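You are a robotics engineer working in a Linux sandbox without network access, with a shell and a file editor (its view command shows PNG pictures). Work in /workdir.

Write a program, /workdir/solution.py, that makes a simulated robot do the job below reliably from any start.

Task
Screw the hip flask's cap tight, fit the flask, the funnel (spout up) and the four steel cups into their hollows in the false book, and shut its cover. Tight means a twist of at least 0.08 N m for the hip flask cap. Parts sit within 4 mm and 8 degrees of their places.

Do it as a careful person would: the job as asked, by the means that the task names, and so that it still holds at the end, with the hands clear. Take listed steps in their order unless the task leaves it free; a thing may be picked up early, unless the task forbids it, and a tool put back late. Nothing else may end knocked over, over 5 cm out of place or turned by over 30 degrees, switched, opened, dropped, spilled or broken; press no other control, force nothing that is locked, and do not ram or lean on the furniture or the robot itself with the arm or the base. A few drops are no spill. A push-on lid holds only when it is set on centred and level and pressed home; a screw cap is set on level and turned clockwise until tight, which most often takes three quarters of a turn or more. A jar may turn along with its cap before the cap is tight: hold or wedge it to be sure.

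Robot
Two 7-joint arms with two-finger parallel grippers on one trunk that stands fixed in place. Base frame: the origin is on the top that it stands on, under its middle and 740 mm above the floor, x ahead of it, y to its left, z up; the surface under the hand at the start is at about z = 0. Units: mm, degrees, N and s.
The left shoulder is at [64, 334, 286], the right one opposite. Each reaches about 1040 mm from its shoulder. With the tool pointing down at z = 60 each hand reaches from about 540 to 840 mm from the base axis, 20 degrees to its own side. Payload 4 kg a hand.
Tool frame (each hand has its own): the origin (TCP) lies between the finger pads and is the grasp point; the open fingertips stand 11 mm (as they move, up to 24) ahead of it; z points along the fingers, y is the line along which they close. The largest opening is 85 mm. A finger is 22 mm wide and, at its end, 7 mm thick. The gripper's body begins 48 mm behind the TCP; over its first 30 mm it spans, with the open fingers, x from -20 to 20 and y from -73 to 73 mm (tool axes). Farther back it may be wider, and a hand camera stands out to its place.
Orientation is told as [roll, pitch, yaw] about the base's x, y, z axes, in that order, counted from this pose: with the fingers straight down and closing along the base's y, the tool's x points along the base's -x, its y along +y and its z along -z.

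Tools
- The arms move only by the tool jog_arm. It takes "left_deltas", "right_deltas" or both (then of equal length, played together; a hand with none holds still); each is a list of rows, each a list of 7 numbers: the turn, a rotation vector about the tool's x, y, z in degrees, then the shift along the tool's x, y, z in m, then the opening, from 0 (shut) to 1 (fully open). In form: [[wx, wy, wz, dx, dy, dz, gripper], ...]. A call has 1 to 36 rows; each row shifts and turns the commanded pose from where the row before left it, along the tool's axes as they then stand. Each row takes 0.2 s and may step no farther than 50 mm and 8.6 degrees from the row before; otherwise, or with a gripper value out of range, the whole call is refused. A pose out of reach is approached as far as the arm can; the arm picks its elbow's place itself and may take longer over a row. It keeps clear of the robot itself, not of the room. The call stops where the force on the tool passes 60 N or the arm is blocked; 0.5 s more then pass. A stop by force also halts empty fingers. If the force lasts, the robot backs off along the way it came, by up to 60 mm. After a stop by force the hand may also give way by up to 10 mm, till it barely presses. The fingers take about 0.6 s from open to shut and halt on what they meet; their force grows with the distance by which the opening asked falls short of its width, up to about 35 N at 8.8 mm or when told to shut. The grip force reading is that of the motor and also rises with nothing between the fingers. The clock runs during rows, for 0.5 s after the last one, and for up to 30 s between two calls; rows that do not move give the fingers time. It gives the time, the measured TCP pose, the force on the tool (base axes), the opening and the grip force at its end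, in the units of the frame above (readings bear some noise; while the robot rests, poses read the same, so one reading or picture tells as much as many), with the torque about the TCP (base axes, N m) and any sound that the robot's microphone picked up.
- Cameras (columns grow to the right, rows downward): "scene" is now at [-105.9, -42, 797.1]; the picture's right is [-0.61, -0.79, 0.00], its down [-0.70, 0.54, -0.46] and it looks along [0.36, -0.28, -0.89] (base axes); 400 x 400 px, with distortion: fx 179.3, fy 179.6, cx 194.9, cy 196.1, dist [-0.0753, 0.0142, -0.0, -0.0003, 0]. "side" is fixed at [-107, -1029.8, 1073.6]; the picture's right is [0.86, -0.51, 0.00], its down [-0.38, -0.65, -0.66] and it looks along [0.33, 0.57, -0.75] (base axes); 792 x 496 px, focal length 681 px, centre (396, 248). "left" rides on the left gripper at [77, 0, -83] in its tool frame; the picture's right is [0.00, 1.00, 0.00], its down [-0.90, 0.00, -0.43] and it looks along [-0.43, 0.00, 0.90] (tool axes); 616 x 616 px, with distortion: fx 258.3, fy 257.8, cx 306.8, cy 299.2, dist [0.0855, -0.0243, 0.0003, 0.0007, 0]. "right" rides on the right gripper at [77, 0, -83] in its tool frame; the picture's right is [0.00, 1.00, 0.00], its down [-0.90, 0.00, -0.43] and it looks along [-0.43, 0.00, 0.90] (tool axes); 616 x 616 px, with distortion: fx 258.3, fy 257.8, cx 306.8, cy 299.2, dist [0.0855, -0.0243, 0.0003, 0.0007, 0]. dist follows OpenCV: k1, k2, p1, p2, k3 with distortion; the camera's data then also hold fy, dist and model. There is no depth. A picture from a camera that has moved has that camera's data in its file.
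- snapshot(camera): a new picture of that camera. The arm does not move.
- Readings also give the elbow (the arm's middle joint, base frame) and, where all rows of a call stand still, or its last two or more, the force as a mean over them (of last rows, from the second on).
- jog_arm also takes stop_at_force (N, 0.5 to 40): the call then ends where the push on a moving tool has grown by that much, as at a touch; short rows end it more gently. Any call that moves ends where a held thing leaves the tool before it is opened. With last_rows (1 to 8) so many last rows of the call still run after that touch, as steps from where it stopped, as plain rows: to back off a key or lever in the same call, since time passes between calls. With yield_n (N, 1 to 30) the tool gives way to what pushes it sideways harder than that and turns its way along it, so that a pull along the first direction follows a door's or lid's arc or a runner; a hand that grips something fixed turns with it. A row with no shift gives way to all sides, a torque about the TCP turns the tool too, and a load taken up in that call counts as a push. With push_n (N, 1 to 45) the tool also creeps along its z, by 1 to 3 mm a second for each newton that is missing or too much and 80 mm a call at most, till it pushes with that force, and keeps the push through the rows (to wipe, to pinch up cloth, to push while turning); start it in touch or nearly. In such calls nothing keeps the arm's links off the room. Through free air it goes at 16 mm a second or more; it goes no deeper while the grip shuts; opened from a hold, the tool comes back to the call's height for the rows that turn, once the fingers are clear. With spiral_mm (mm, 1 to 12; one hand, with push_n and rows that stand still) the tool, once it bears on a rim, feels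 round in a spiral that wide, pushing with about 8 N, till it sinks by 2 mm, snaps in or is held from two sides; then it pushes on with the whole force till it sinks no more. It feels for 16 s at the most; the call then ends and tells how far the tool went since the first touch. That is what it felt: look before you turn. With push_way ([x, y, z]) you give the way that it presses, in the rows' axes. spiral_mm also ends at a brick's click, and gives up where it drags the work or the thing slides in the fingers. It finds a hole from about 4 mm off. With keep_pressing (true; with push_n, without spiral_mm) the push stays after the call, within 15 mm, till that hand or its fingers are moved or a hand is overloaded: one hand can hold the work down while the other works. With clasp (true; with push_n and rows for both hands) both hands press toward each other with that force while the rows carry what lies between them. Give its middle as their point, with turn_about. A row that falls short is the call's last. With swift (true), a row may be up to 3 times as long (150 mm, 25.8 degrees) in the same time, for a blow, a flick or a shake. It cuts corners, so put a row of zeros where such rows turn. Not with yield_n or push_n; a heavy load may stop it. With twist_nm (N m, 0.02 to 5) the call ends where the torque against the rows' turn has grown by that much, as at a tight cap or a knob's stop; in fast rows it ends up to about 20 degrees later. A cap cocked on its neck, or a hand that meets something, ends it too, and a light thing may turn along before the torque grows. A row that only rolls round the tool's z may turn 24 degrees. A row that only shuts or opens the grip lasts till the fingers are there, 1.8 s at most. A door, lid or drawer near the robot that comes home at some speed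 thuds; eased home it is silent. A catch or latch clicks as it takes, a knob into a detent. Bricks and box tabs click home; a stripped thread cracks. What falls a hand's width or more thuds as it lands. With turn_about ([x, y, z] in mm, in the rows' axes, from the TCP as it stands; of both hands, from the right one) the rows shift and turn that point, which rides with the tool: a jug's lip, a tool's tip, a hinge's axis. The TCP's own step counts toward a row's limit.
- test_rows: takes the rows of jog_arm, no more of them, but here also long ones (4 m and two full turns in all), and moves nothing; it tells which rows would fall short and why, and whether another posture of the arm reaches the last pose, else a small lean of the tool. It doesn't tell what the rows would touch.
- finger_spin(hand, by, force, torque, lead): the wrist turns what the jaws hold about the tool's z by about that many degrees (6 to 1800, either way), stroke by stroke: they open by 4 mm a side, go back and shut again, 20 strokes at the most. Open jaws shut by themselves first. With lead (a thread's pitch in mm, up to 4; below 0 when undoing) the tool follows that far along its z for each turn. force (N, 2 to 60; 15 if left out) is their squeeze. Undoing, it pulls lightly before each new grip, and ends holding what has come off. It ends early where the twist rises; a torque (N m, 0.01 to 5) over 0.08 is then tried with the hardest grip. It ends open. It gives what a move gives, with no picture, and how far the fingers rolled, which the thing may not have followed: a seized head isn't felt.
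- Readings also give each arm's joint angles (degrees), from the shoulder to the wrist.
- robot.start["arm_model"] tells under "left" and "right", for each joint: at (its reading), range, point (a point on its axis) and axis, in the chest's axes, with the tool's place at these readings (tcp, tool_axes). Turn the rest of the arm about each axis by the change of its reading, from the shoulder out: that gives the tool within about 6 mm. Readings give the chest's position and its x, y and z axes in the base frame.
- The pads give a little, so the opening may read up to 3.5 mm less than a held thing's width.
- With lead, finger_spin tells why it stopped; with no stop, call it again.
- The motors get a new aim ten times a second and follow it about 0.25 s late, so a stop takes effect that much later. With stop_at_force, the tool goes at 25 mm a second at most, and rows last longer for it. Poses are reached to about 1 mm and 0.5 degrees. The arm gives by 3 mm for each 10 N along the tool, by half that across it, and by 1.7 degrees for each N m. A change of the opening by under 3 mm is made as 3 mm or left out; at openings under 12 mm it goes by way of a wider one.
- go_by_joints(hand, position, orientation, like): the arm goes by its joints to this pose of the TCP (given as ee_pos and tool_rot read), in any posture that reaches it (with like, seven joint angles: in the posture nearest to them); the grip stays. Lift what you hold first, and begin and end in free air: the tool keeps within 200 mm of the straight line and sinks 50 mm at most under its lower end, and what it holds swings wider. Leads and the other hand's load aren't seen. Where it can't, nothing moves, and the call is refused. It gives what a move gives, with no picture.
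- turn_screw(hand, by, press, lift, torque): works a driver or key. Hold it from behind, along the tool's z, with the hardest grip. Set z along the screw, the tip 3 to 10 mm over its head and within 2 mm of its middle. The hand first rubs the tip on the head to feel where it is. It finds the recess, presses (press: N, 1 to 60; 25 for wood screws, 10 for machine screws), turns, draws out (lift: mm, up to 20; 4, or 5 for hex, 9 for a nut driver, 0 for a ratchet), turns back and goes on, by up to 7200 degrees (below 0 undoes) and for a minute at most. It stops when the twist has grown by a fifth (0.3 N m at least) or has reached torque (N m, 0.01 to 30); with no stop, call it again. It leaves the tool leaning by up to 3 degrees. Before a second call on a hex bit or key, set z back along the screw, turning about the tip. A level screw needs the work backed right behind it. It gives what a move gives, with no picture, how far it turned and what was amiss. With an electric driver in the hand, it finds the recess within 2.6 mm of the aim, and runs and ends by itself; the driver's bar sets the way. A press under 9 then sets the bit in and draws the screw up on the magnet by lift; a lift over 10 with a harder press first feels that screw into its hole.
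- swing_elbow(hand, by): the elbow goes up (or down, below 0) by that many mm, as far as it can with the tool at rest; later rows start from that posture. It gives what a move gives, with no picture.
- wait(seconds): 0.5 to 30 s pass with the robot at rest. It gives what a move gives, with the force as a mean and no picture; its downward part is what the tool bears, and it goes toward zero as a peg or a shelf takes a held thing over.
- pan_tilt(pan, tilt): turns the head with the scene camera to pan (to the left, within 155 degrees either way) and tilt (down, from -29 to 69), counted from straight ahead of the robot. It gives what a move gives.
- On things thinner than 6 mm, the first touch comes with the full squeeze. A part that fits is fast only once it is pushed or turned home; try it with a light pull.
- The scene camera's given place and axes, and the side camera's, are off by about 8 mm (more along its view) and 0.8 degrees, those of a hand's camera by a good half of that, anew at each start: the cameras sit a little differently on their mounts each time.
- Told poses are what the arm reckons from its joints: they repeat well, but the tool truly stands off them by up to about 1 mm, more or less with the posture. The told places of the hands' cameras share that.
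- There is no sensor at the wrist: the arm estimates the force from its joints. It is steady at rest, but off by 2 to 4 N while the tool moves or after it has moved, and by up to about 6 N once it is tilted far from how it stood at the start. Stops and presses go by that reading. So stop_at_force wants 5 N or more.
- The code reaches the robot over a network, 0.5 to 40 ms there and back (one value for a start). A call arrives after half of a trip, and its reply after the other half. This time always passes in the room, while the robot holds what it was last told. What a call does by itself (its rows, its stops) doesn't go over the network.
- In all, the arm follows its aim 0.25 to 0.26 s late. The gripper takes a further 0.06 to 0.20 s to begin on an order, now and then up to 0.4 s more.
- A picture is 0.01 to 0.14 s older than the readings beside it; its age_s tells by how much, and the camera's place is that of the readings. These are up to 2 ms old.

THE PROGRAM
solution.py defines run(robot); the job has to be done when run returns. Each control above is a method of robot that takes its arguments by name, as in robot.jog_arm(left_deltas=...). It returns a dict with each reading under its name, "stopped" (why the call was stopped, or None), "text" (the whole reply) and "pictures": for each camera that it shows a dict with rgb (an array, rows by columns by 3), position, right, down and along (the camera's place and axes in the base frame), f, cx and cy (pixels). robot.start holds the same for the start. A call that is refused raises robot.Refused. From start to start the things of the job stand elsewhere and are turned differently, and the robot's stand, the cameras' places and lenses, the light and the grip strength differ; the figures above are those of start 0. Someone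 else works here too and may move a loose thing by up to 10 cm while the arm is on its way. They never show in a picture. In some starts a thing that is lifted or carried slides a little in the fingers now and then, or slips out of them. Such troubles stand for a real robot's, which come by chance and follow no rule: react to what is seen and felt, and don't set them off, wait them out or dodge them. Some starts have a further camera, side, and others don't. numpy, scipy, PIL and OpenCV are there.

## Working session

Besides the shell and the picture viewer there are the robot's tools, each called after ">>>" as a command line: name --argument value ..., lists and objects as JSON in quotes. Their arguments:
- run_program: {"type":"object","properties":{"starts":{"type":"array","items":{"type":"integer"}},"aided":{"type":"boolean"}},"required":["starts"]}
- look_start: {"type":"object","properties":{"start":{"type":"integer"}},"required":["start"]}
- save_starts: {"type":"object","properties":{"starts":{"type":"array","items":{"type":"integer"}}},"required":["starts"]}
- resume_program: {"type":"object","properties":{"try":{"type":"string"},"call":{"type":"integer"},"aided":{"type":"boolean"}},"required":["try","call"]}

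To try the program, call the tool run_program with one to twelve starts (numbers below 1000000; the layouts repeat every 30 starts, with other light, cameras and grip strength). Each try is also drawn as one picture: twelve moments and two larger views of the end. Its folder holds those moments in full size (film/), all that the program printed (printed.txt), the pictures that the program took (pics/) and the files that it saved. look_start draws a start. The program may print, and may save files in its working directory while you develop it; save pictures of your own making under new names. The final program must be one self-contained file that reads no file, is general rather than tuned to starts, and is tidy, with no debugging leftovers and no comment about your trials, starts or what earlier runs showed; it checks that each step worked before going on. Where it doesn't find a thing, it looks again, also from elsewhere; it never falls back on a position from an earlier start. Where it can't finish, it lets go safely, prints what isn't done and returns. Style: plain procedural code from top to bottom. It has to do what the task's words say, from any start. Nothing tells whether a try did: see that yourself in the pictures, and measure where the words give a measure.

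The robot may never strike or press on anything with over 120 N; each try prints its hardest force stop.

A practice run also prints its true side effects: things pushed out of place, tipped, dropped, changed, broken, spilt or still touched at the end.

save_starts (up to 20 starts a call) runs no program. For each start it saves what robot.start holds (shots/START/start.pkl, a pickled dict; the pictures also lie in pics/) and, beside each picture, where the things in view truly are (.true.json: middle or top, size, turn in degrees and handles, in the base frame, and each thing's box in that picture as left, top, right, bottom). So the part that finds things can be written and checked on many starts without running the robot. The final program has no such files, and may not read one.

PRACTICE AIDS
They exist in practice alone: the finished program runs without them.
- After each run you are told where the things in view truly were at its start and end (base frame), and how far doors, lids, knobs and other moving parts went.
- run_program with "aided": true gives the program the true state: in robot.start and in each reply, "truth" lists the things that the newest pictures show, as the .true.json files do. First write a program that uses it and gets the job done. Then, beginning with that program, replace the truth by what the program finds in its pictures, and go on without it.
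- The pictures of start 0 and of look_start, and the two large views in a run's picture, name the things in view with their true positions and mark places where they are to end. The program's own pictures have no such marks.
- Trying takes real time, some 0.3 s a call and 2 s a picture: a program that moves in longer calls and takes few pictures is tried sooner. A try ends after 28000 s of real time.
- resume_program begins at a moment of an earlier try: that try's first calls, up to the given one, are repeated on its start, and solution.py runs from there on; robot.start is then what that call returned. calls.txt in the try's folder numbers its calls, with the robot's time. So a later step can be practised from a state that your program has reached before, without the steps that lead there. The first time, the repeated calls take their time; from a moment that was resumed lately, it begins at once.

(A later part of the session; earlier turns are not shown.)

```bash
cd /workdir && wc -l src/*.py && ls runs | tail -30
```

```text
    53 src/00_head.py
   272 src/10_geom.py
   207 src/20_motion.py
   134 src/30_cam.py
   109 src/40_book.py
   131 src/45_things.py
   190 src/50_find.py
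   129 src/55_fallen.py
   281 src/60_look.py
   437 src/70_carry.py
   133 src/75_cover.py
   206 src/80_cap.py
    20 src/85_pack.py
    82 src/90_run.py
  2384 total
034_start72
034_start90
034_start93
034_start94
034_start99
035_start120
035_start121
035_start122
035_start123
035_start124
035_start125
035_start126
035_start127
035_start128
035_start129
035_start130
035_start131
036_start8
037_start132
037_start133
037_start134
037_start135
037_start136
037_start137
037_start138
037_start139
037_start140
037_start141
037_start142
037_start143
```

```bash
cd /workdir && cat src/00_head.py src/10_geom.py src/45_things.py src/50_find.py
```

```text
"""Screw the cap on a hip flask, pack flask, funnel and cups into a false book and shut it.

Lengths are in mm and angles in degrees. A pose is a 4 x 4 matrix; most functions also take stacks of them.
"""
from functools import lru_cache
from itertools import product

import cv2
import numpy as np
from scipy import ndimage
from scipy.spatial.transform import Rotation

OTHER = {"left": "right", "right": "left"}
UP = np.array([0.0, 0.0, 1.0])

# The arms, planned with the elbow straight up: base turn, shoulder, elbow, forearm roll, wrist bend, hand roll.
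UPPER_ARM, FOREARM, HAND_LENGTH = 420.8, 314.3, 309.5
JOINT_SIGNS = {"left": np.array([-1, 1, 1, 1, 1, 1, 1]), "right": np.array([1, 1, -1, 1, -1, 1, -1])}
JOINT_LOW = np.array([-168, -60, 14, -160, -111, -163])
JOINT_HIGH = np.array([168, 120, 142, 160, 111, 163])
FULL_OPENING = 85.0
CAMERA_PLACE = np.array([77.0, 0.0, -83.0])

WORK_LENGTH = 1200.0

# The book, in its own frame: origin under its middle, x from the hinge to the fore edge.
WALL_TOP, INSERT_TOP, LINING_TOP, HOLLOW_FLOOR = 47.0, 18.0, 7.6, 6.2
HINGE = np.array([-90.0, 0.0, 49.0])
COVER_WIDTH, COVER_OPEN, COVER_UPRIGHT, COVER_AJAR = 180.0, 150.0, 91.0, 3.5
CUP_HOLLOWS = [(47.0, y) for y in (-81.0, -27.0, 27.0, 81.0)]
FUNNEL_HOLLOW, FLASK_HOLLOW = (-29.0, 76.0), (-29.0, -42.4)


class Record:
    """A bundle of named values."""

    def __init__(self, **values):
        vars(self).update(values)


class Trouble(Exception):
    """A step did not work out."""


# What is known of the robot and the room. It is filled in by begin().
W = Record()


def changed(record, **values):
    """A copy of a record with some other values."""
    return Record(**{**vars(record), **values})


# ---------------------------------------------------------------- poses

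def unit(v):
    return v / np.maximum(np.linalg.norm(v, axis=-1, keepdims=True), 1e-9)


def length(v):
    return np.linalg.norm(v, axis=-1)


def wrap(angle):
    return (angle + 180) % 360 - 180


def frame(place, axes=np.eye(3)):
    place = np.asarray(place, float)
    pose = np.zeros(np.broadcast_shapes(place.shape[:-1], axes.shape[:-2]) + (4, 4))
    pose[..., :3, :3], pose[..., :3, 3], pose[..., 3, 3] = axes, place, 1
    return pose


def shift(x=0.0, y=0.0, z=0.0):
    return frame(np.stack(np.broadcast_arrays(x, y, z), -1))


def turn(axis, angle):
    i, j = {"x": (1, 2), "y": (2, 0), "z": (0, 1)}[axis]
    pose = shift(np.zeros(np.shape(angle)))
    c, s = np.cos(np.radians(angle)), np.sin(np.radians(angle))
    pose[..., i, i], pose[..., i, j], pose[..., j, i], pose[..., j, j] = c, -s, s, c
    return pose


def nudge(step):
    """The pose of a shift (first three numbers) and a rotation vector (last three)."""
    step = np.asarray(step, float)
    return frame(step[..., :3], Rotation.from_rotvec(step[..., 3:], degrees=True).as_matrix())


def inverse(pose):
    axes = np.swapaxes(pose[..., :3, :3], -1, -2)
    return frame(-(axes @ pose[..., :3, 3:])[..., 0], axes)


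def step_between(a, b):
    """The step for nudge() that leads from pose a to pose b, in the axes of a."""
    change = inverse(a) @ b
    return np.concatenate([change[..., :3, 3], Rotation.from_matrix(change[..., :3, :3]).as_rotvec(degrees=True)], -1)


def apply(pose, points):
    points = np.asarray(points, float)
    moved = np.atleast_2d(points) @ np.swapaxes(pose[..., :3, :3], -1, -2) + pose[..., None, :3, 3]
    return moved[..., 0, :] if points.ndim == 1 else moved


def pointing(place, z, y):
    """A pose with the given z axis and its y axis as near to y as can be."""
    z = unit(np.asarray(z, float))
    x = unit(np.cross(y, z))
    return frame(place, np.stack(np.broadcast_arrays(x, np.cross(z, x), z), -1))


def angle_between(a, b):
    return np.degrees(np.arccos(np.clip(np.sum(unit(a) * unit(b), -1), -1, 1)))


def combinations(*choices):
    return [grid.ravel() for grid in np.meshgrid(*choices, indexing="ij")]


def hand_down(yaw=0.0, tilt=0.0):
    """The tool pointing down, its camera on the side away from the heading yaw, leant about the closing line."""
    return turn("z", yaw) @ turn("y", 180 + np.asarray(tilt))


# ---------------------------------------------------------------- the arms

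def tool_pose(hand):
    axes = Rotation.from_euler("xyz", W.reading[hand + "_tool_rot"], degrees=True).as_matrix()
    return frame(W.reading[hand + "_ee_pos"], axes) @ hand_down()


def elbow_frame(hand, joints):
    return frame(W.shoulder[hand]) @ turn("z", joints[..., 0]) @ turn("y", joints[..., 1]) @ shift(z=UPPER_ARM)


def forward(hand, joints):
    wrist = elbow_frame(hand, joints) @ turn("y", joints[..., 2]) @ shift(z=FOREARM) @ turn("z", joints[..., 3])
    return wrist @ turn("y", joints[..., 4]) @ turn("z", joints[..., 5] + 180) @ shift(z=HAND_LENGTH)


def solve(hand, pose, roll=None):
    """The joints for a pose. Of the two wrist postures, the one with the forearm's roll nearer to roll is taken."""
    wrist = pose[..., :3, 3] - HAND_LENGTH * pose[..., :3, 2] - W.shoulder[hand]
    bend = np.arccos(np.clip((length(wrist) ** 2 - UPPER_ARM ** 2 - FOREARM ** 2) / (2 * UPPER_ARM * FOREARM), -1, 1))
    lean = np.arctan2(length(wrist[..., :2]), wrist[..., 2])
    lean = lean - np.arctan2(FOREARM * np.sin(bend), UPPER_ARM + FOREARM * np.cos(bend))
    arm = np.degrees(np.stack([np.arctan2(wrist[..., 1], wrist[..., 0]), lean, bend], -1))
    rest = turn("y", -arm[..., 1] - arm[..., 2]) @ turn("z", -arm[..., 0]) @ pose @ turn("z", 180)
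    plain = np.degrees(np.stack([np.arctan2(rest[..., 1, 2], rest[..., 0, 2]), np.arccos(np.clip(rest[..., 2, 2], -1, 1)),
                                 np.arctan2(rest[..., 2, 1], -rest[..., 2, 0])], -1))
    flip = np.abs(plain[..., 0]) > 115 if roll is None else np.abs(wrap(plain[..., 0] - roll)) > 90
    return np.concatenate([arm, np.where(flip[..., None], wrap(plain * [1, -1, 1] + [180, 0, 180]), plain)], -1)


def in_range(joints):
    return np.all((joints >= JOINT_LOW) & (joints <= JOINT_HIGH), -1)


def follow(hand, poses):
    """The joints for a run of poses without a change of the wrist's posture, and whether the arm can do that."""
    joints = solve(hand, poses, solve(hand, poses[..., :1, :, :])[..., 3])
    return joints, in_range(joints).all(-1) & (np.abs(np.diff(joints, axis=-2)).max((-1, -2)) < 45)


def joints_now(hand):
    read = np.delete(JOINT_SIGNS[hand] * W.reading[hand + "_joint angles"], 2)
    return read + wrap(solve(hand, W.aim[hand], read[3]) - read)


def strain(joints):
    """A cost for postures near a joint's end or with the wrist nearly straight."""
    room = np.minimum(joints - JOINT_LOW, JOINT_HIGH - joints)
    return np.sum(np.clip(1 - room / 12, 0, 1), -1) + np.clip(1 - np.abs(joints[..., 4]) / 25, 0, 1) * 2


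def effort(a, b):
    """About how many seconds the way between two postures takes."""
    return np.max(np.abs(a - b) / [30, 25, 30, 40, 40, 45], -1)


def fingertip(opening):
    """How far the fingertips stand ahead of the TCP."""
    return np.sqrt(57.5 ** 2 - (opening / 2 - 5.7) ** 2) - 33.0


def hand_spheres(opening):
    """The gripper, its camera and the wrist as rows of x, y, z, radius in the tool frame."""
    half, tip = opening / 2, fingertip(opening)
    knuckle = np.array([45 + 0.4 * half, -60 - 0.62 * half])
    side = [(x, half + 3.6, tip - z, 3.7) for x in (-8, 0, 8) for z in (3.2, 10, 18, 26, 34)]
    side += [(x, half + y, tip - z, r) for x in (-7, 7)
             for y, z, r in ((7.5, 26, 5.5), (7.5, 37, 6.5), (18, 45, 7), (25.5, 51, 7))]
    side += [(x, half + 7.5, tip - 44.5, 7) for x in (-13, 13)]
    side += [(x, half / 2 + 10, tip / 2 - 61, 9) for x in (-11, 11)]
    side += [(x, *(knuckle + share * ([half + 25.5, tip - 51] - knuckle)), 11) for x in (-9, 9) for share in (0, 0.35, 0.7)]
    side += [(x, 27, -88, 20) for x in (-25, 25)] + [(55, 27, -152, 24)]
    middle = [(0, 0, -112, 43), (0, 0, -150, 42), (0, 0, -190, 45), (0, 0, -230, 46), (0, 0, -270, 50),
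              (0, 0, -HAND_LENGTH, 58), (82, 0, -95, 21), (55, 0, -105, 16)]
    return np.vstack([side, np.multiply(side, [1, -1, 1, 1]), middle])


# ---------------------------------------------------------------- obstacles

def solid(pose, half, corner=0.0, name=""):
    """A box about the pose's origin whose edges along z are rounded; a cylinder is a box that is all corner."""
    return Record(inverse=inverse(pose), half=np.array(half, float), corner=corner, name=name)


def block(pose, x, y, z, corner=0.0, name=""):
    spans = np.array([x, y, z], float)
    return solid(pose @ frame(spans.mean(1)), np.ptp(spans, axis=1) / 2, corner, name)


def rod(a, b, radius, name=""):
    a, b = np.asarray(a, float), np.asarray(b, float)
    return solid(pointing((a + b) / 2, b - a, [0.31, 0.87, 0.38]), (radius, radius, length(b - a) / 2), radius, name)


def distance_to(body, points):
    over = np.abs(points @ body.inverse[:3, :3].T + body.inverse[:3, 3]) - body.half
    x, y, z = over[..., 0] + body.corner, over[..., 1] + body.corner, over[..., 2]
    flat = np.hypot(np.maximum(x, 0), np.maximum(y, 0)) + np.minimum(np.maximum(x, y), 0) - body.corner
    return np.hypot(np.maximum(flat, 0), np.maximum(z, 0)) + np.minimum(np.maximum(flat, z), 0)


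def hidden(viewer, points, bodies, margin=0.0):
    """Which points have one of the bodies, grown by the margin, between them and the viewer."""
    viewer, points = np.broadcast_arrays(viewer, np.atleast_2d(points))
    result = np.zeros(points.shape[:-1], bool)
    for body in bodies:
        start = apply(body.inverse, viewer)
        way = apply(body.inverse, points) - start + 1e-9
        reach = (body.half + margin) / np.abs(way)
        enter, leave = np.max(-start / way - reach, -1).clip(0), np.min(-start / way + reach, -1).clip(None, 1)
        hit = enter < leave
        if body.corner and hit.any():
            shares = np.linspace(enter[hit], leave[hit], 7)[1:-1, :, None]
            hit[hit] = distance_to(body, viewer[hit] + shares * (points[hit] - viewer[hit])).min(0) < margin
        result |= hit
    return result


def cover_frame(angle):
    """The frame of the cover: origin on the hinge, x toward the free edge, z out of the outer face."""
    return W.book @ frame(HINGE) @ turn("y", -np.asarray(angle))


def book_solids():
    if W.book is None:
        return []
    walls = [((-90, -77), (-119, 119)), ((77, 87), (-119, 119)), ((-85, 87), (-119, -110)), ((-85, 87), (110, 119))]
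    bodies = [block(W.book, x, y, (0, WALL_TOP), name="book") for x, y in walls]
    bodies.append(block(W.book, (-90, 90), (-122, 122), (0, 5), name="book"))
    return bodies + [block(cover_frame(W.cover), (0, COVER_WIDTH), (-122, 122), (-3, 3), name="cover")]


def stand_solids():
    """The parts of the robot that never move."""
    bodies = [rod((0, 0, 0), (0, 0, 90), 48, "trunk"), block(np.eye(4), (-110, 78), (-30, 30), (80, 125), 12, "trunk"),
              rod((0, 0, 110), (-170, 0, 760), 24, "trunk"), solid(frame(W.head), (110, 110, 90), 110, "head")]
    for shoulder in W.shoulder.values():
        bodies += [rod(shoulder * [1, 1, 0], shoulder, 48, "foot"), rod(shoulder - 100 * UP, shoulder + 55 * UP, 70, "foot")]
    return bodies


def arm_solids(hand, joints=None):
    """An arm in a posture, or else as it now stands."""
    pose, elbow = tool_pose(hand), np.array(W.reading[hand + "_elbow"])
    if joints is not None:
        pose, elbow = forward(hand, joints), elbow_frame(hand, joints)[:3, 3]
    wrist, half = apply(pose, (0, 0, -HAND_LENGTH)), W.reading[hand + "_width"] / 2
    return [rod(W.shoulder[hand], elbow, 62, "arm"), rod(elbow, wrist, 58, "arm"),
            solid(frame(elbow), (70, 70, 60), 70, "arm"), solid(frame(wrist), (62, 62, 58), 62, "arm"),
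            block(pose, (-46, 46), (-46, 46), (-HAND_LENGTH, -63), 46, "arm"),
            block(pose, (30, 78), (-50, 50), (-190, -132), 20, "arm"), block(pose, (30, 100), (-16, 16), (-120, -75), 0, "arm"),
            block(pose, (-20, 20), (-58 - 0.36 * half, 58 + 0.36 * half), (-100, -15), 0, "arm"),
            block(pose, (-11, 11), (-half - 12, half + 12), (-20, fingertip(2 * half)), 0, "arm")]


def obstacles(hand, without=(), other_arm=True):
    """All that the hand has to keep clear of, but for the things named."""
    bodies = book_solids() + stand_solids() + W.walls + W.clutter
    if W.book is not None:
        bodies += [block(W.book, (-77, 77), y, (0, INSERT_TOP), name="insert") for y in ((-110, -60), (-24, 110))]
    if other_arm:
        bodies += arm_solids(OTHER[hand])
    for thing in W.things:
        if thing is not W.held[hand] and thing not in without:
            bodies += thing_solids(thing)
    return bodies


def gaps(centres, radii, bodies):
    """For each set of spheres, the least distance to the bodies, less the berth that each sort of body is given."""
    least = np.full(centres.shape[:-2], 60.0)
    middle = (centres.min(-2) + centres.max(-2)) / 2
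    extent = np.max(length(centres - middle[..., None, :]) + radii, -1)
    for body in bodies:
        berth = {"wall": 15, "arm": 12, "trunk": 8, "foot": 12}.get(body.name, 0)
        near = distance_to(body, middle) - extent - berth < least
        if near.any():
            least[near] = np.minimum(least[near], np.min(distance_to(body, centres[near]) - radii, -1) - berth)
    return least


def clearance(hand, joints, opening, bodies, load=None):
    """How far the arm, in each of the postures, stays from the bodies. Touching the table counts as a clash too."""
    if len(joints) > 2000:
        return np.concatenate([clearance(hand, half, opening, bodies, load) for half in np.array_split(joints, 2)])
    pose, elbow = forward(hand, joints), elbow_frame(hand, joints)[:, None, :3, 3]
    spheres = hand_spheres(opening) if load is None else np.vstack([hand_spheres(opening), load])
    centres = apply(pose, spheres[:, :3])
    over_table = np.min(centres[..., 2] - spheres[:, 3] * np.where(spheres[:, 3] > 6, 1.15, 1), -1)
    least = np.minimum(gaps(centres, spheres[:, 3], bodies), np.where(over_table < 1.2, over_table - 1.2, 60))
    shares = np.linspace(0, 0.8, 5)[:, None]
    links = np.concatenate([elbow + shares * (apply(pose, [(0, 0, -HAND_LENGTH)]) - elbow),
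                            elbow + shares[1:4] * (W.shoulder[hand] - elbow)], 1)
    return np.minimum(least, gaps(links, 70.0, [body for body in bodies if body.name not in ("foot", "unseen")]))


# ---------------------------------------------------------------- the things

def part(profile, core=(0.0, 0.0), lines=None):
    """A solid about the z axis: the rectangle of half sizes core, grown at each height of the profile by its radius.

    lines are the heights and radii at which an edge shows, if not those of the profile.
    """
    return Record(profile=np.array(profile, float), core=np.array(core), lines=profile if lines is None else lines)


NECK_TOP, CAP_SEAT, CAP_HEIGHT, PITCH = 106.0, 95.8, 15.0, 2.0
FLASK_BODY = part([(0, 5), (94.4, 5)], (23.8, 4.8), [(0, 5), (15.8, 5), (77.6, 5), (94.4, 5)])
< truncated lines 338-358 >
...es=0, hollow=hollow)


def middle_of(thing):
    return apply(thing.pose, (0, 0, MIDDLE[thing.kind]))


def ring(core, radius, spacing):
    """Points round a rounded rectangle at z = 0, and the outward direction at each."""
    points, normals = [], []
    count = max(round(1.6 * radius / spacing), 1)
    for quarter in range(4):
        out = turn("z", 90 * (quarter + (np.arange(count) + 0.5) / count))[:, :3, 0]
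        corner = np.sign(out[0]) * (*core, 0)
        side, back = turn("z", 90 * quarter)[:3, :2].T * [[1], [-1]]
        along = np.arange(spacing / 2, 2 * core[1 - quarter % 2], spacing)[:, None]
        points += [corner + radius * out, corner + radius * side + along * back]
        normals += [out, side + 0 * along]
    return np.vstack(points), np.vstack(normals)


def hull_points(kind):
    return np.vstack([ring(p.core, radius, 3.0)[0] + z * UP for p in SHAPES[kind] for z, radius in p.profile])


def skin_points(kind, spacing):
    """Points all over a thing's sides."""
    rings = []
    for p in SHAPES[kind]:
        heights = np.linspace(p.profile[0, 0], p.profile[-1, 0], int(np.ptp(p.profile[:, 0]) / spacing) + 2)
        rings += [ring(p.core, np.interp(z, *p.profile.T), spacing)[0] + z * UP for z in heights]
    return np.vstack(rings)


def resting(kind, lean):
    pose = turn("x", lean) @ shift(z=-MIDDLE[kind])
    return shift(z=-apply(pose, hull_points(kind))[:, 2].min()) @ pose


def inside(kind, points):
    result = np.zeros(points.shape[:-1], bool)
    for p in SHAPES[kind]:
        radius = np.interp(points[..., 2], *p.profile.T, left=-1, right=-1)
        result |= length(np.maximum(np.abs(points[..., :2]) - p.core, 0)) < radius - 0.1
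    return result


def thing_solids(thing, pose=None):
    bodies = []
    for p in SHAPES[thing.kind]:
        for (low, a), (high, b) in zip(p.profile, p.profile[1:]):
            radius = max(a, b) if abs(a - b) < 6 else (a + b) / 2
            bodies.append(solid((thing.pose if pose is None else pose) @ shift(z=(low + high) / 2),
                                (*(p.core + radius), (high - low) / 2), radius, "thing"))
    return bodies


def thing_spheres(kind):
    """Small spheres along a thing's rims, as rows of x, y, z, radius."""
    rims = [ring(p.core, radius - 3, 11.0)[0] + np.clip(z, 4.5, p.profile[-1, 0] - 3) * UP
            for p in SHAPES[kind] for z, radius in p.profile]
    return np.pad(np.vstack(rims), ((0, 0), (0, 1)), constant_values=3.0)


def load_spheres(thing):
    """A held thing's spheres in the tool frame."""
    spheres = thing_spheres(thing.kind)
    return np.c_[apply(inverse(thing.grip), spheres[:, :3]), spheres[:, 3]]


def outline(kind, viewer, spacing=3.5):
    """The edges of a thing that show from a place in its frame: points, and the edge's direction at each."""
    points, along = [], []
    for p in SHAPES[kind]:
        gap = spacing * (2 if p.core.any() else 0.6 if kind == "cap" else 1)
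        for z, radius in p.lines:
            around, out = ring(p.core, radius, gap)
            points.append(around + z * UP)
            along.append(np.cross(UP, out))
        out = turn("z", np.arange(1.5, 360, 3))[:, :3, 0]
        rims = [np.sign(out) * (*p.core, 0) + radius * out + z * UP for z, radius in p.profile]
        for low, high in zip(rims, rims[1:]):
            facing = np.sum(np.cross(np.cross(UP, out), high - low) * (viewer - low), 1) > 0
            for i in np.flatnonzero(facing != np.roll(facing, 1)):
                shares = np.arange(gap / 2, length(high[i] - low[i]), gap)[:, None]
                points.append(low[i] + shares * unit(high[i] - low[i]))
                along.append(unit(high[i] - low[i]) + 0 * shares)
    points, along = np.vstack(points), np.vstack(along)
    on_the_way = points + unit(viewer - points) * np.array([1, 2.5, 5, 9, 14, 20, 28, 40])[:, None, None]
    shows = ~inside(kind, on_the_way).any(0)
    if kind == "cup" and length(viewer) < 170 and viewer[2] > 45:
        # From close by, the cup's floor shows through its mouth.
        floor, out = ring((0, 0), 11.9, spacing)
        at_mouth = floor + (viewer - floor) * 35.5 / (viewer[2] - 1.5)
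        points, along = np.vstack([points, floor + 1.5 * UP]), np.vstack([along, np.cross(UP, out)])
        shows = np.r_[shows, length(at_mouth[:, :2]) < 16.5]
    return points[shows], along[shows]


# ---------------------------------------------------------------- finding the things

@lru_cache(16)
def edge_field(view, blur):
    """For each pixel, the doubled direction across the edge there, about 1 long on a clear edge's middle line."""
    if blur:
        return cv2.GaussianBlur(edge_field(view, 0), (0, 0), blur)
    smooth = cv2.GaussianBlur(colours(view), (0, 0), 0.6) * np.float32([1, 1.3, 0.7])
    across, down = cv2.Scharr(smooth, -1, 1, 0) / 32, cv2.Scharr(smooth, -1, 0, 1) / 32
    xx, yy, xy = np.sum(across ** 2, -1), np.sum(down ** 2, -1), np.sum(across * down, -1)
    strength = (np.sqrt(xx + yy) + 1e-6) * np.sqrt(2 * cv2.GaussianBlur(xx + yy, (0, 0), 2) + 0.04 ** 2)
    return np.stack([xx - yy, 2 * xy], -1) * (view.heeded / strength)[..., None]


def edges_in_sight(kind, pose, views, bodies):
    """For each view that shows a fair part of the thing: the view, and the points and directions of the edges."""
    sights = []
    for view in views:
        points, along = outline(kind, apply(inverse(pose), eye(view)))
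        shows = in_sight(view, apply(pose, points), bodies[view])
        if shows.mean() > 0.25:
            sights.append((view, apply(pose, points[shows]), along[shows] @ pose[:3, :3].T))
    return sights


def agreement(sights, changes, blur):
    """How well the edges fit the pictures after each of the small changes of pose: about 0 by chance, 1 at best."""
    total, count = np.zeros(len(changes)), 6.0
    for view, points, along in sights:
        x, y = unit(project(view, points + 0.1 * along) - project(view, points)).T
        field = sample(edge_field(view, blur), project(view, apply(changes, points).astype(np.float32)))
        total += field[..., 0] @ (y * y - x * x) - field[..., 1] @ (2 * x * y)
        count += len(points)
    return total / count


def screens_near(place, views, without=()):
    """For each view, the bodies that may hide something near the place."""
    things = [body for thing in W.things if thing not in without for body in thing_solids(thing)]
    return {view: [body for body in view.screens + things if hidden(eye(view), place, [body], 70)[0]] for view in views}


def refine(kind, pose, views, bodies, axes, spread, stiffness=0.0):
    """Climb to the best fit nearby, by shifts and turns along the axes of the given frame that are about spread large."""
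    spread = np.array(spread, float)
    wide = np.stack(combinations(*[np.linspace(-2, 2, 2 * int(size / step) + 1) * (size >= step)
                                   for size, step in zip(spread, (0.6, 0.6, 0.6, 2, 2, 2))]), -1)
    near = np.stack(combinations(*[(-1 / max(size, 1), 0, 1 / max(size, 1)) if size else (0,) for size in spread]), -1)
    found, start, score = np.zeros(6), pose, 0.0
    for rounds, blur in (([wide, near, near / 2], 1.2), ([near / n for n in (2, 2, 4, 4, 8, 16)], 0)):
        sights = edges_in_sight(kind, pose, views, bodies)
        for tries in rounds:
            steps = found + tries
            poses = axes @ nudge(steps * spread) @ inverse(axes) @ start
            scores = agreement(sights, poses @ inverse(pose), blur)
            best = np.argmax(scores - (stiffness + 1e-6) * np.sum(steps ** 2, 1))
            found, score = steps[best], scores[best]
        pose = poses[best]
    return pose, score


def rough_fits(kind, poses, shifts, views, bodies, count=3):
    """The few best of the poses, each moved by whichever of the shifts suits it best."""
    scores = np.array([agreement(edges_in_sight(kind, pose, views, bodies), shifts, 1.2) for pose in poses])
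    return [shifts[np.argmax(scores[i])] @ poses[i] for i in np.argsort(-scores.max(1))[:count]]


def fit_resting(kind, lean, place, views, bodies, reach=21.0):
    """The best pose near a place of a thing that rests there in the given way, and its score."""
    is_round = "flask" not in kind and lean % 180 == 0
    yaws = [0] if is_round else np.arange(0, 360 if lean else 180, 10 if "flask" in kind else 20)
    shifts = shift(*combinations(*[np.arange(-reach, reach + 1, 3)] * 2))
    fits = [refine(kind, pose, views, bodies, frame(apply(pose, MIDDLE[kind] * UP)), (1.5, 1.5, 0, 0, 0, 0 if is_round else 4))
            for pose in rough_fits(kind, frame(place) @ turn("z", yaws) @ resting(kind, lean), shifts, views, bodies)]
    return max(fits, key=lambda fit: fit[1])


def mouth_shows(pose, views):
    """How clearly the pictures show the cap's mouth, a bright rim round a dark hole, at the lower end of a pose."""
    rim, hole = (apply(pose, circle_edge(0, 0, radius, 0)[0]) for radius in (8.1, 6.0))
    total = 0.0
    for view in views:
        sight = pose[:3, 3] - eye(view)
        facing = unit(sight) @ pose[:3, 2]
        if facing > 0.45 and in_sight(view, rim, view.screens).all():
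            contrast = sample(colours(view), project(view, rim)) - sample(colours(view), project(view, hole))
            total += (np.median(contrast[:, 0]) - 0.2) * (600 * facing / length(sight)) ** 2
    return total


def neck_shows(kind, pose, views):
    """How well the edges of the flask's neck alone fit the pictures."""
    sights = []
    for view, points, along in edges_in_sight(kind, pose, views, {view: view.screens for view in views}):
        on_neck = apply(inverse(pose), points)[:, 2] > CAP_SEAT + 1
        sights.append((view, points[on_neck], along[on_neck]))
    return agreement(sights, shift(*combinations(*[(-1, -0.5, 0, 0.5, 1)] * 2)), 0).max()


def set_right_way_round(thing, views, doubt=0.0):
    """Cap and flask look much alike end for end: reverse the pose if the pictures say so. Tells whether they did."""
    reverse = thing.pose @ shift(z=2 * MIDDLE[thing.kind]) @ turn("y", 180)
    gain = 0.0
    if thing.kind == "cap":
        gain = mouth_shows(reverse, views) - mouth_shows(thing.pose, views)
    elif "flask" in thing.kind and thing.pose[2, 2] < 0.8:
        gain = neck_shows(thing.kind, reverse, views) - neck_shows(thing.kind, thing.pose, views)
    if gain > doubt:
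        thing.pose = reverse
    return gain > doubt


def fit_held(thing, view):
    """The best pose of a held thing, and its score. That it has slid between the pads is believed only on clear evidence."""
    pads, half = view.tool @ shift(z=16), W.reading[view.name + "_width"] / 2
    view = changed(view, blind=view.blind & view.blind.all(1, keepdims=True))
    bodies = screens_near(pads[:3, 3], [view], [thing])
    bodies[view] += [block(view.tool, (-12, 12), (side * (half + 0.8), side * (half + 15)), (-70, fingertip(2 * half)))
                     for side in (-1, 1)]
    taken, reach = view.tool @ inverse(thing.first_grip), 26 if "flask" in thing.kind else 10
    x, z = combinations(np.arange(-reach, reach + 1, 2), np.arange(-8, 13, 2))
    turned = pads @ turn("y", np.arange(-20, 21, 4)) @ inverse(pads) @ taken
    slid = rough_fits(thing.kind, turned, pads @ shift(x, 0, z) @ inverse(pads), [view], bodies, 5)
    spread = (0.8, 0.59, 1.1, 3 if thing.kind in ("cup", "funnel") else 1, 2.5, 0)
    fits = [refine(thing.kind, pose, [view], bodies, pads, spread, 0.02 if pose is taken else 0.002) for pose in [taken] + slid]
    counts = [1 + sum(len(sight[1]) for sight in edges_in_sight(thing.kind, pose, [view], bodies)) for pose, _ in fits]
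    doubt = 0.25 if thing.kind == "cap" else 0.1
    return fits[np.argmax([fit[1] * min(counts[i] / counts[0], 1) - doubt * (i > 0) for i, fit in enumerate(fits)])]


def oddness(view, points):
    """How much the picture changes along the wood's grain at the points of a grid laid along it; NaN if unseen."""
    colour = ndimage.gaussian_filter(sample(colours(view), project(view, points)), (0.8, 0.8, 0), order=(1, 0, 0))
    odd = np.clip(length(colour * [1, 1.5, 0.7]) * 12 - 0.25, 0, 1)
    seen = in_sight(view, points) & (length(points - eye(view)) < 600)
    coarse = hidden(eye(view), points[::2, ::2], view.screens + [block(W.book, (-90, 90), (-122, 122), (0, WALL_TOP))], 6)
    seen &= ~np.kron(coarse, np.ones((2, 2), bool))[:len(seen), :seen.shape[1]]
    seen = ndimage.binary_erosion(seen, iterations=2)
    share = ndimage.gaussian_filter(seen.astype(float), 4)
    return np.where(share > 0.6, ndimage.gaussian_filter(odd * seen, 4), np.nan)


def odd_places(views, pitch=2.5):
    """Places on the table where the pictures show something other than wood, the clearest first."""
    corners = apply(turn("z", -W.grain) @ W.table, [(x, y, 0) for x in W.table_x for y in W.table_y])
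    points = grid_points(turn("z", W.grain), *np.c_[corners.min(0), corners.max(0)][:2], pitch, 14)
    for view in views:
        if view.odd is None:
            view.odd = oddness(view, points).astype(np.float32)
    odd = np.ma.masked_invalid([view.odd for view in views])
    odd = np.exp(np.ma.log(odd + 0.02).mean(0)).filled(0) * (inland(points) > 5)
    peaks = (odd == ndimage.maximum_filter(odd, 13)) & (odd > 0.07)
    return points[peaks][np.argsort(-odd[peaks])] * (1, 1, 0)


def best_views(place, views, count=4):
    """The views that show a place best."""
    around = place + np.array([(0, 0, 15), (15, 0, 5), (-15, 0, 5), (0, 15, 5), (0, -15, 5)])
    views = [view for view in views if in_sight(view, around, view.screens).sum() > 3]
    views.sort(key=lambda view: length(eye(view) - place))
    return [view for view in views[:count] if length(eye(view) - place) < 620]


def identify(place, views, choices):
    """Of the choices of kind and lean, the thing that best fits the pictures of a place, and its score."""
    views = best_views(place, views)
    bodies, found = screens_near(place, views), (None, 0.0)
    taken = [body for thing in W.things for body in thing_solids(thing)] + book_solids() + stand_solids()
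    for kind, lean in choices if views else ():
        pose, score = fit_resting(kind, lean, place, views, bodies, 48 if "flask" in kind else 27)
        hull, middle = apply(pose, hull_points(kind)), apply(pose, MIDDLE[kind] * UP)
        thing = new_thing(kind, pose, [view for view in views if in_sight(view, hull, view.screens).mean() > 0.6])
        room = min(inland(middle) + 25 * ("flask" not in kind), *(distance_to(body, middle) for body in taken))
        if score > found[1] and thing.views and room > 5:
            set_right_way_round(thing, views)
            found = thing, score
    return found


def missing():
    kinds = list(W.parts)
    for thing in W.things:
        kinds.remove(thing.kind)
    return kinds


def explained(place, within=22):
    return any(distance_to(body, place + 12 * UP) < within for thing in W.things for body in thing_solids(thing))
```

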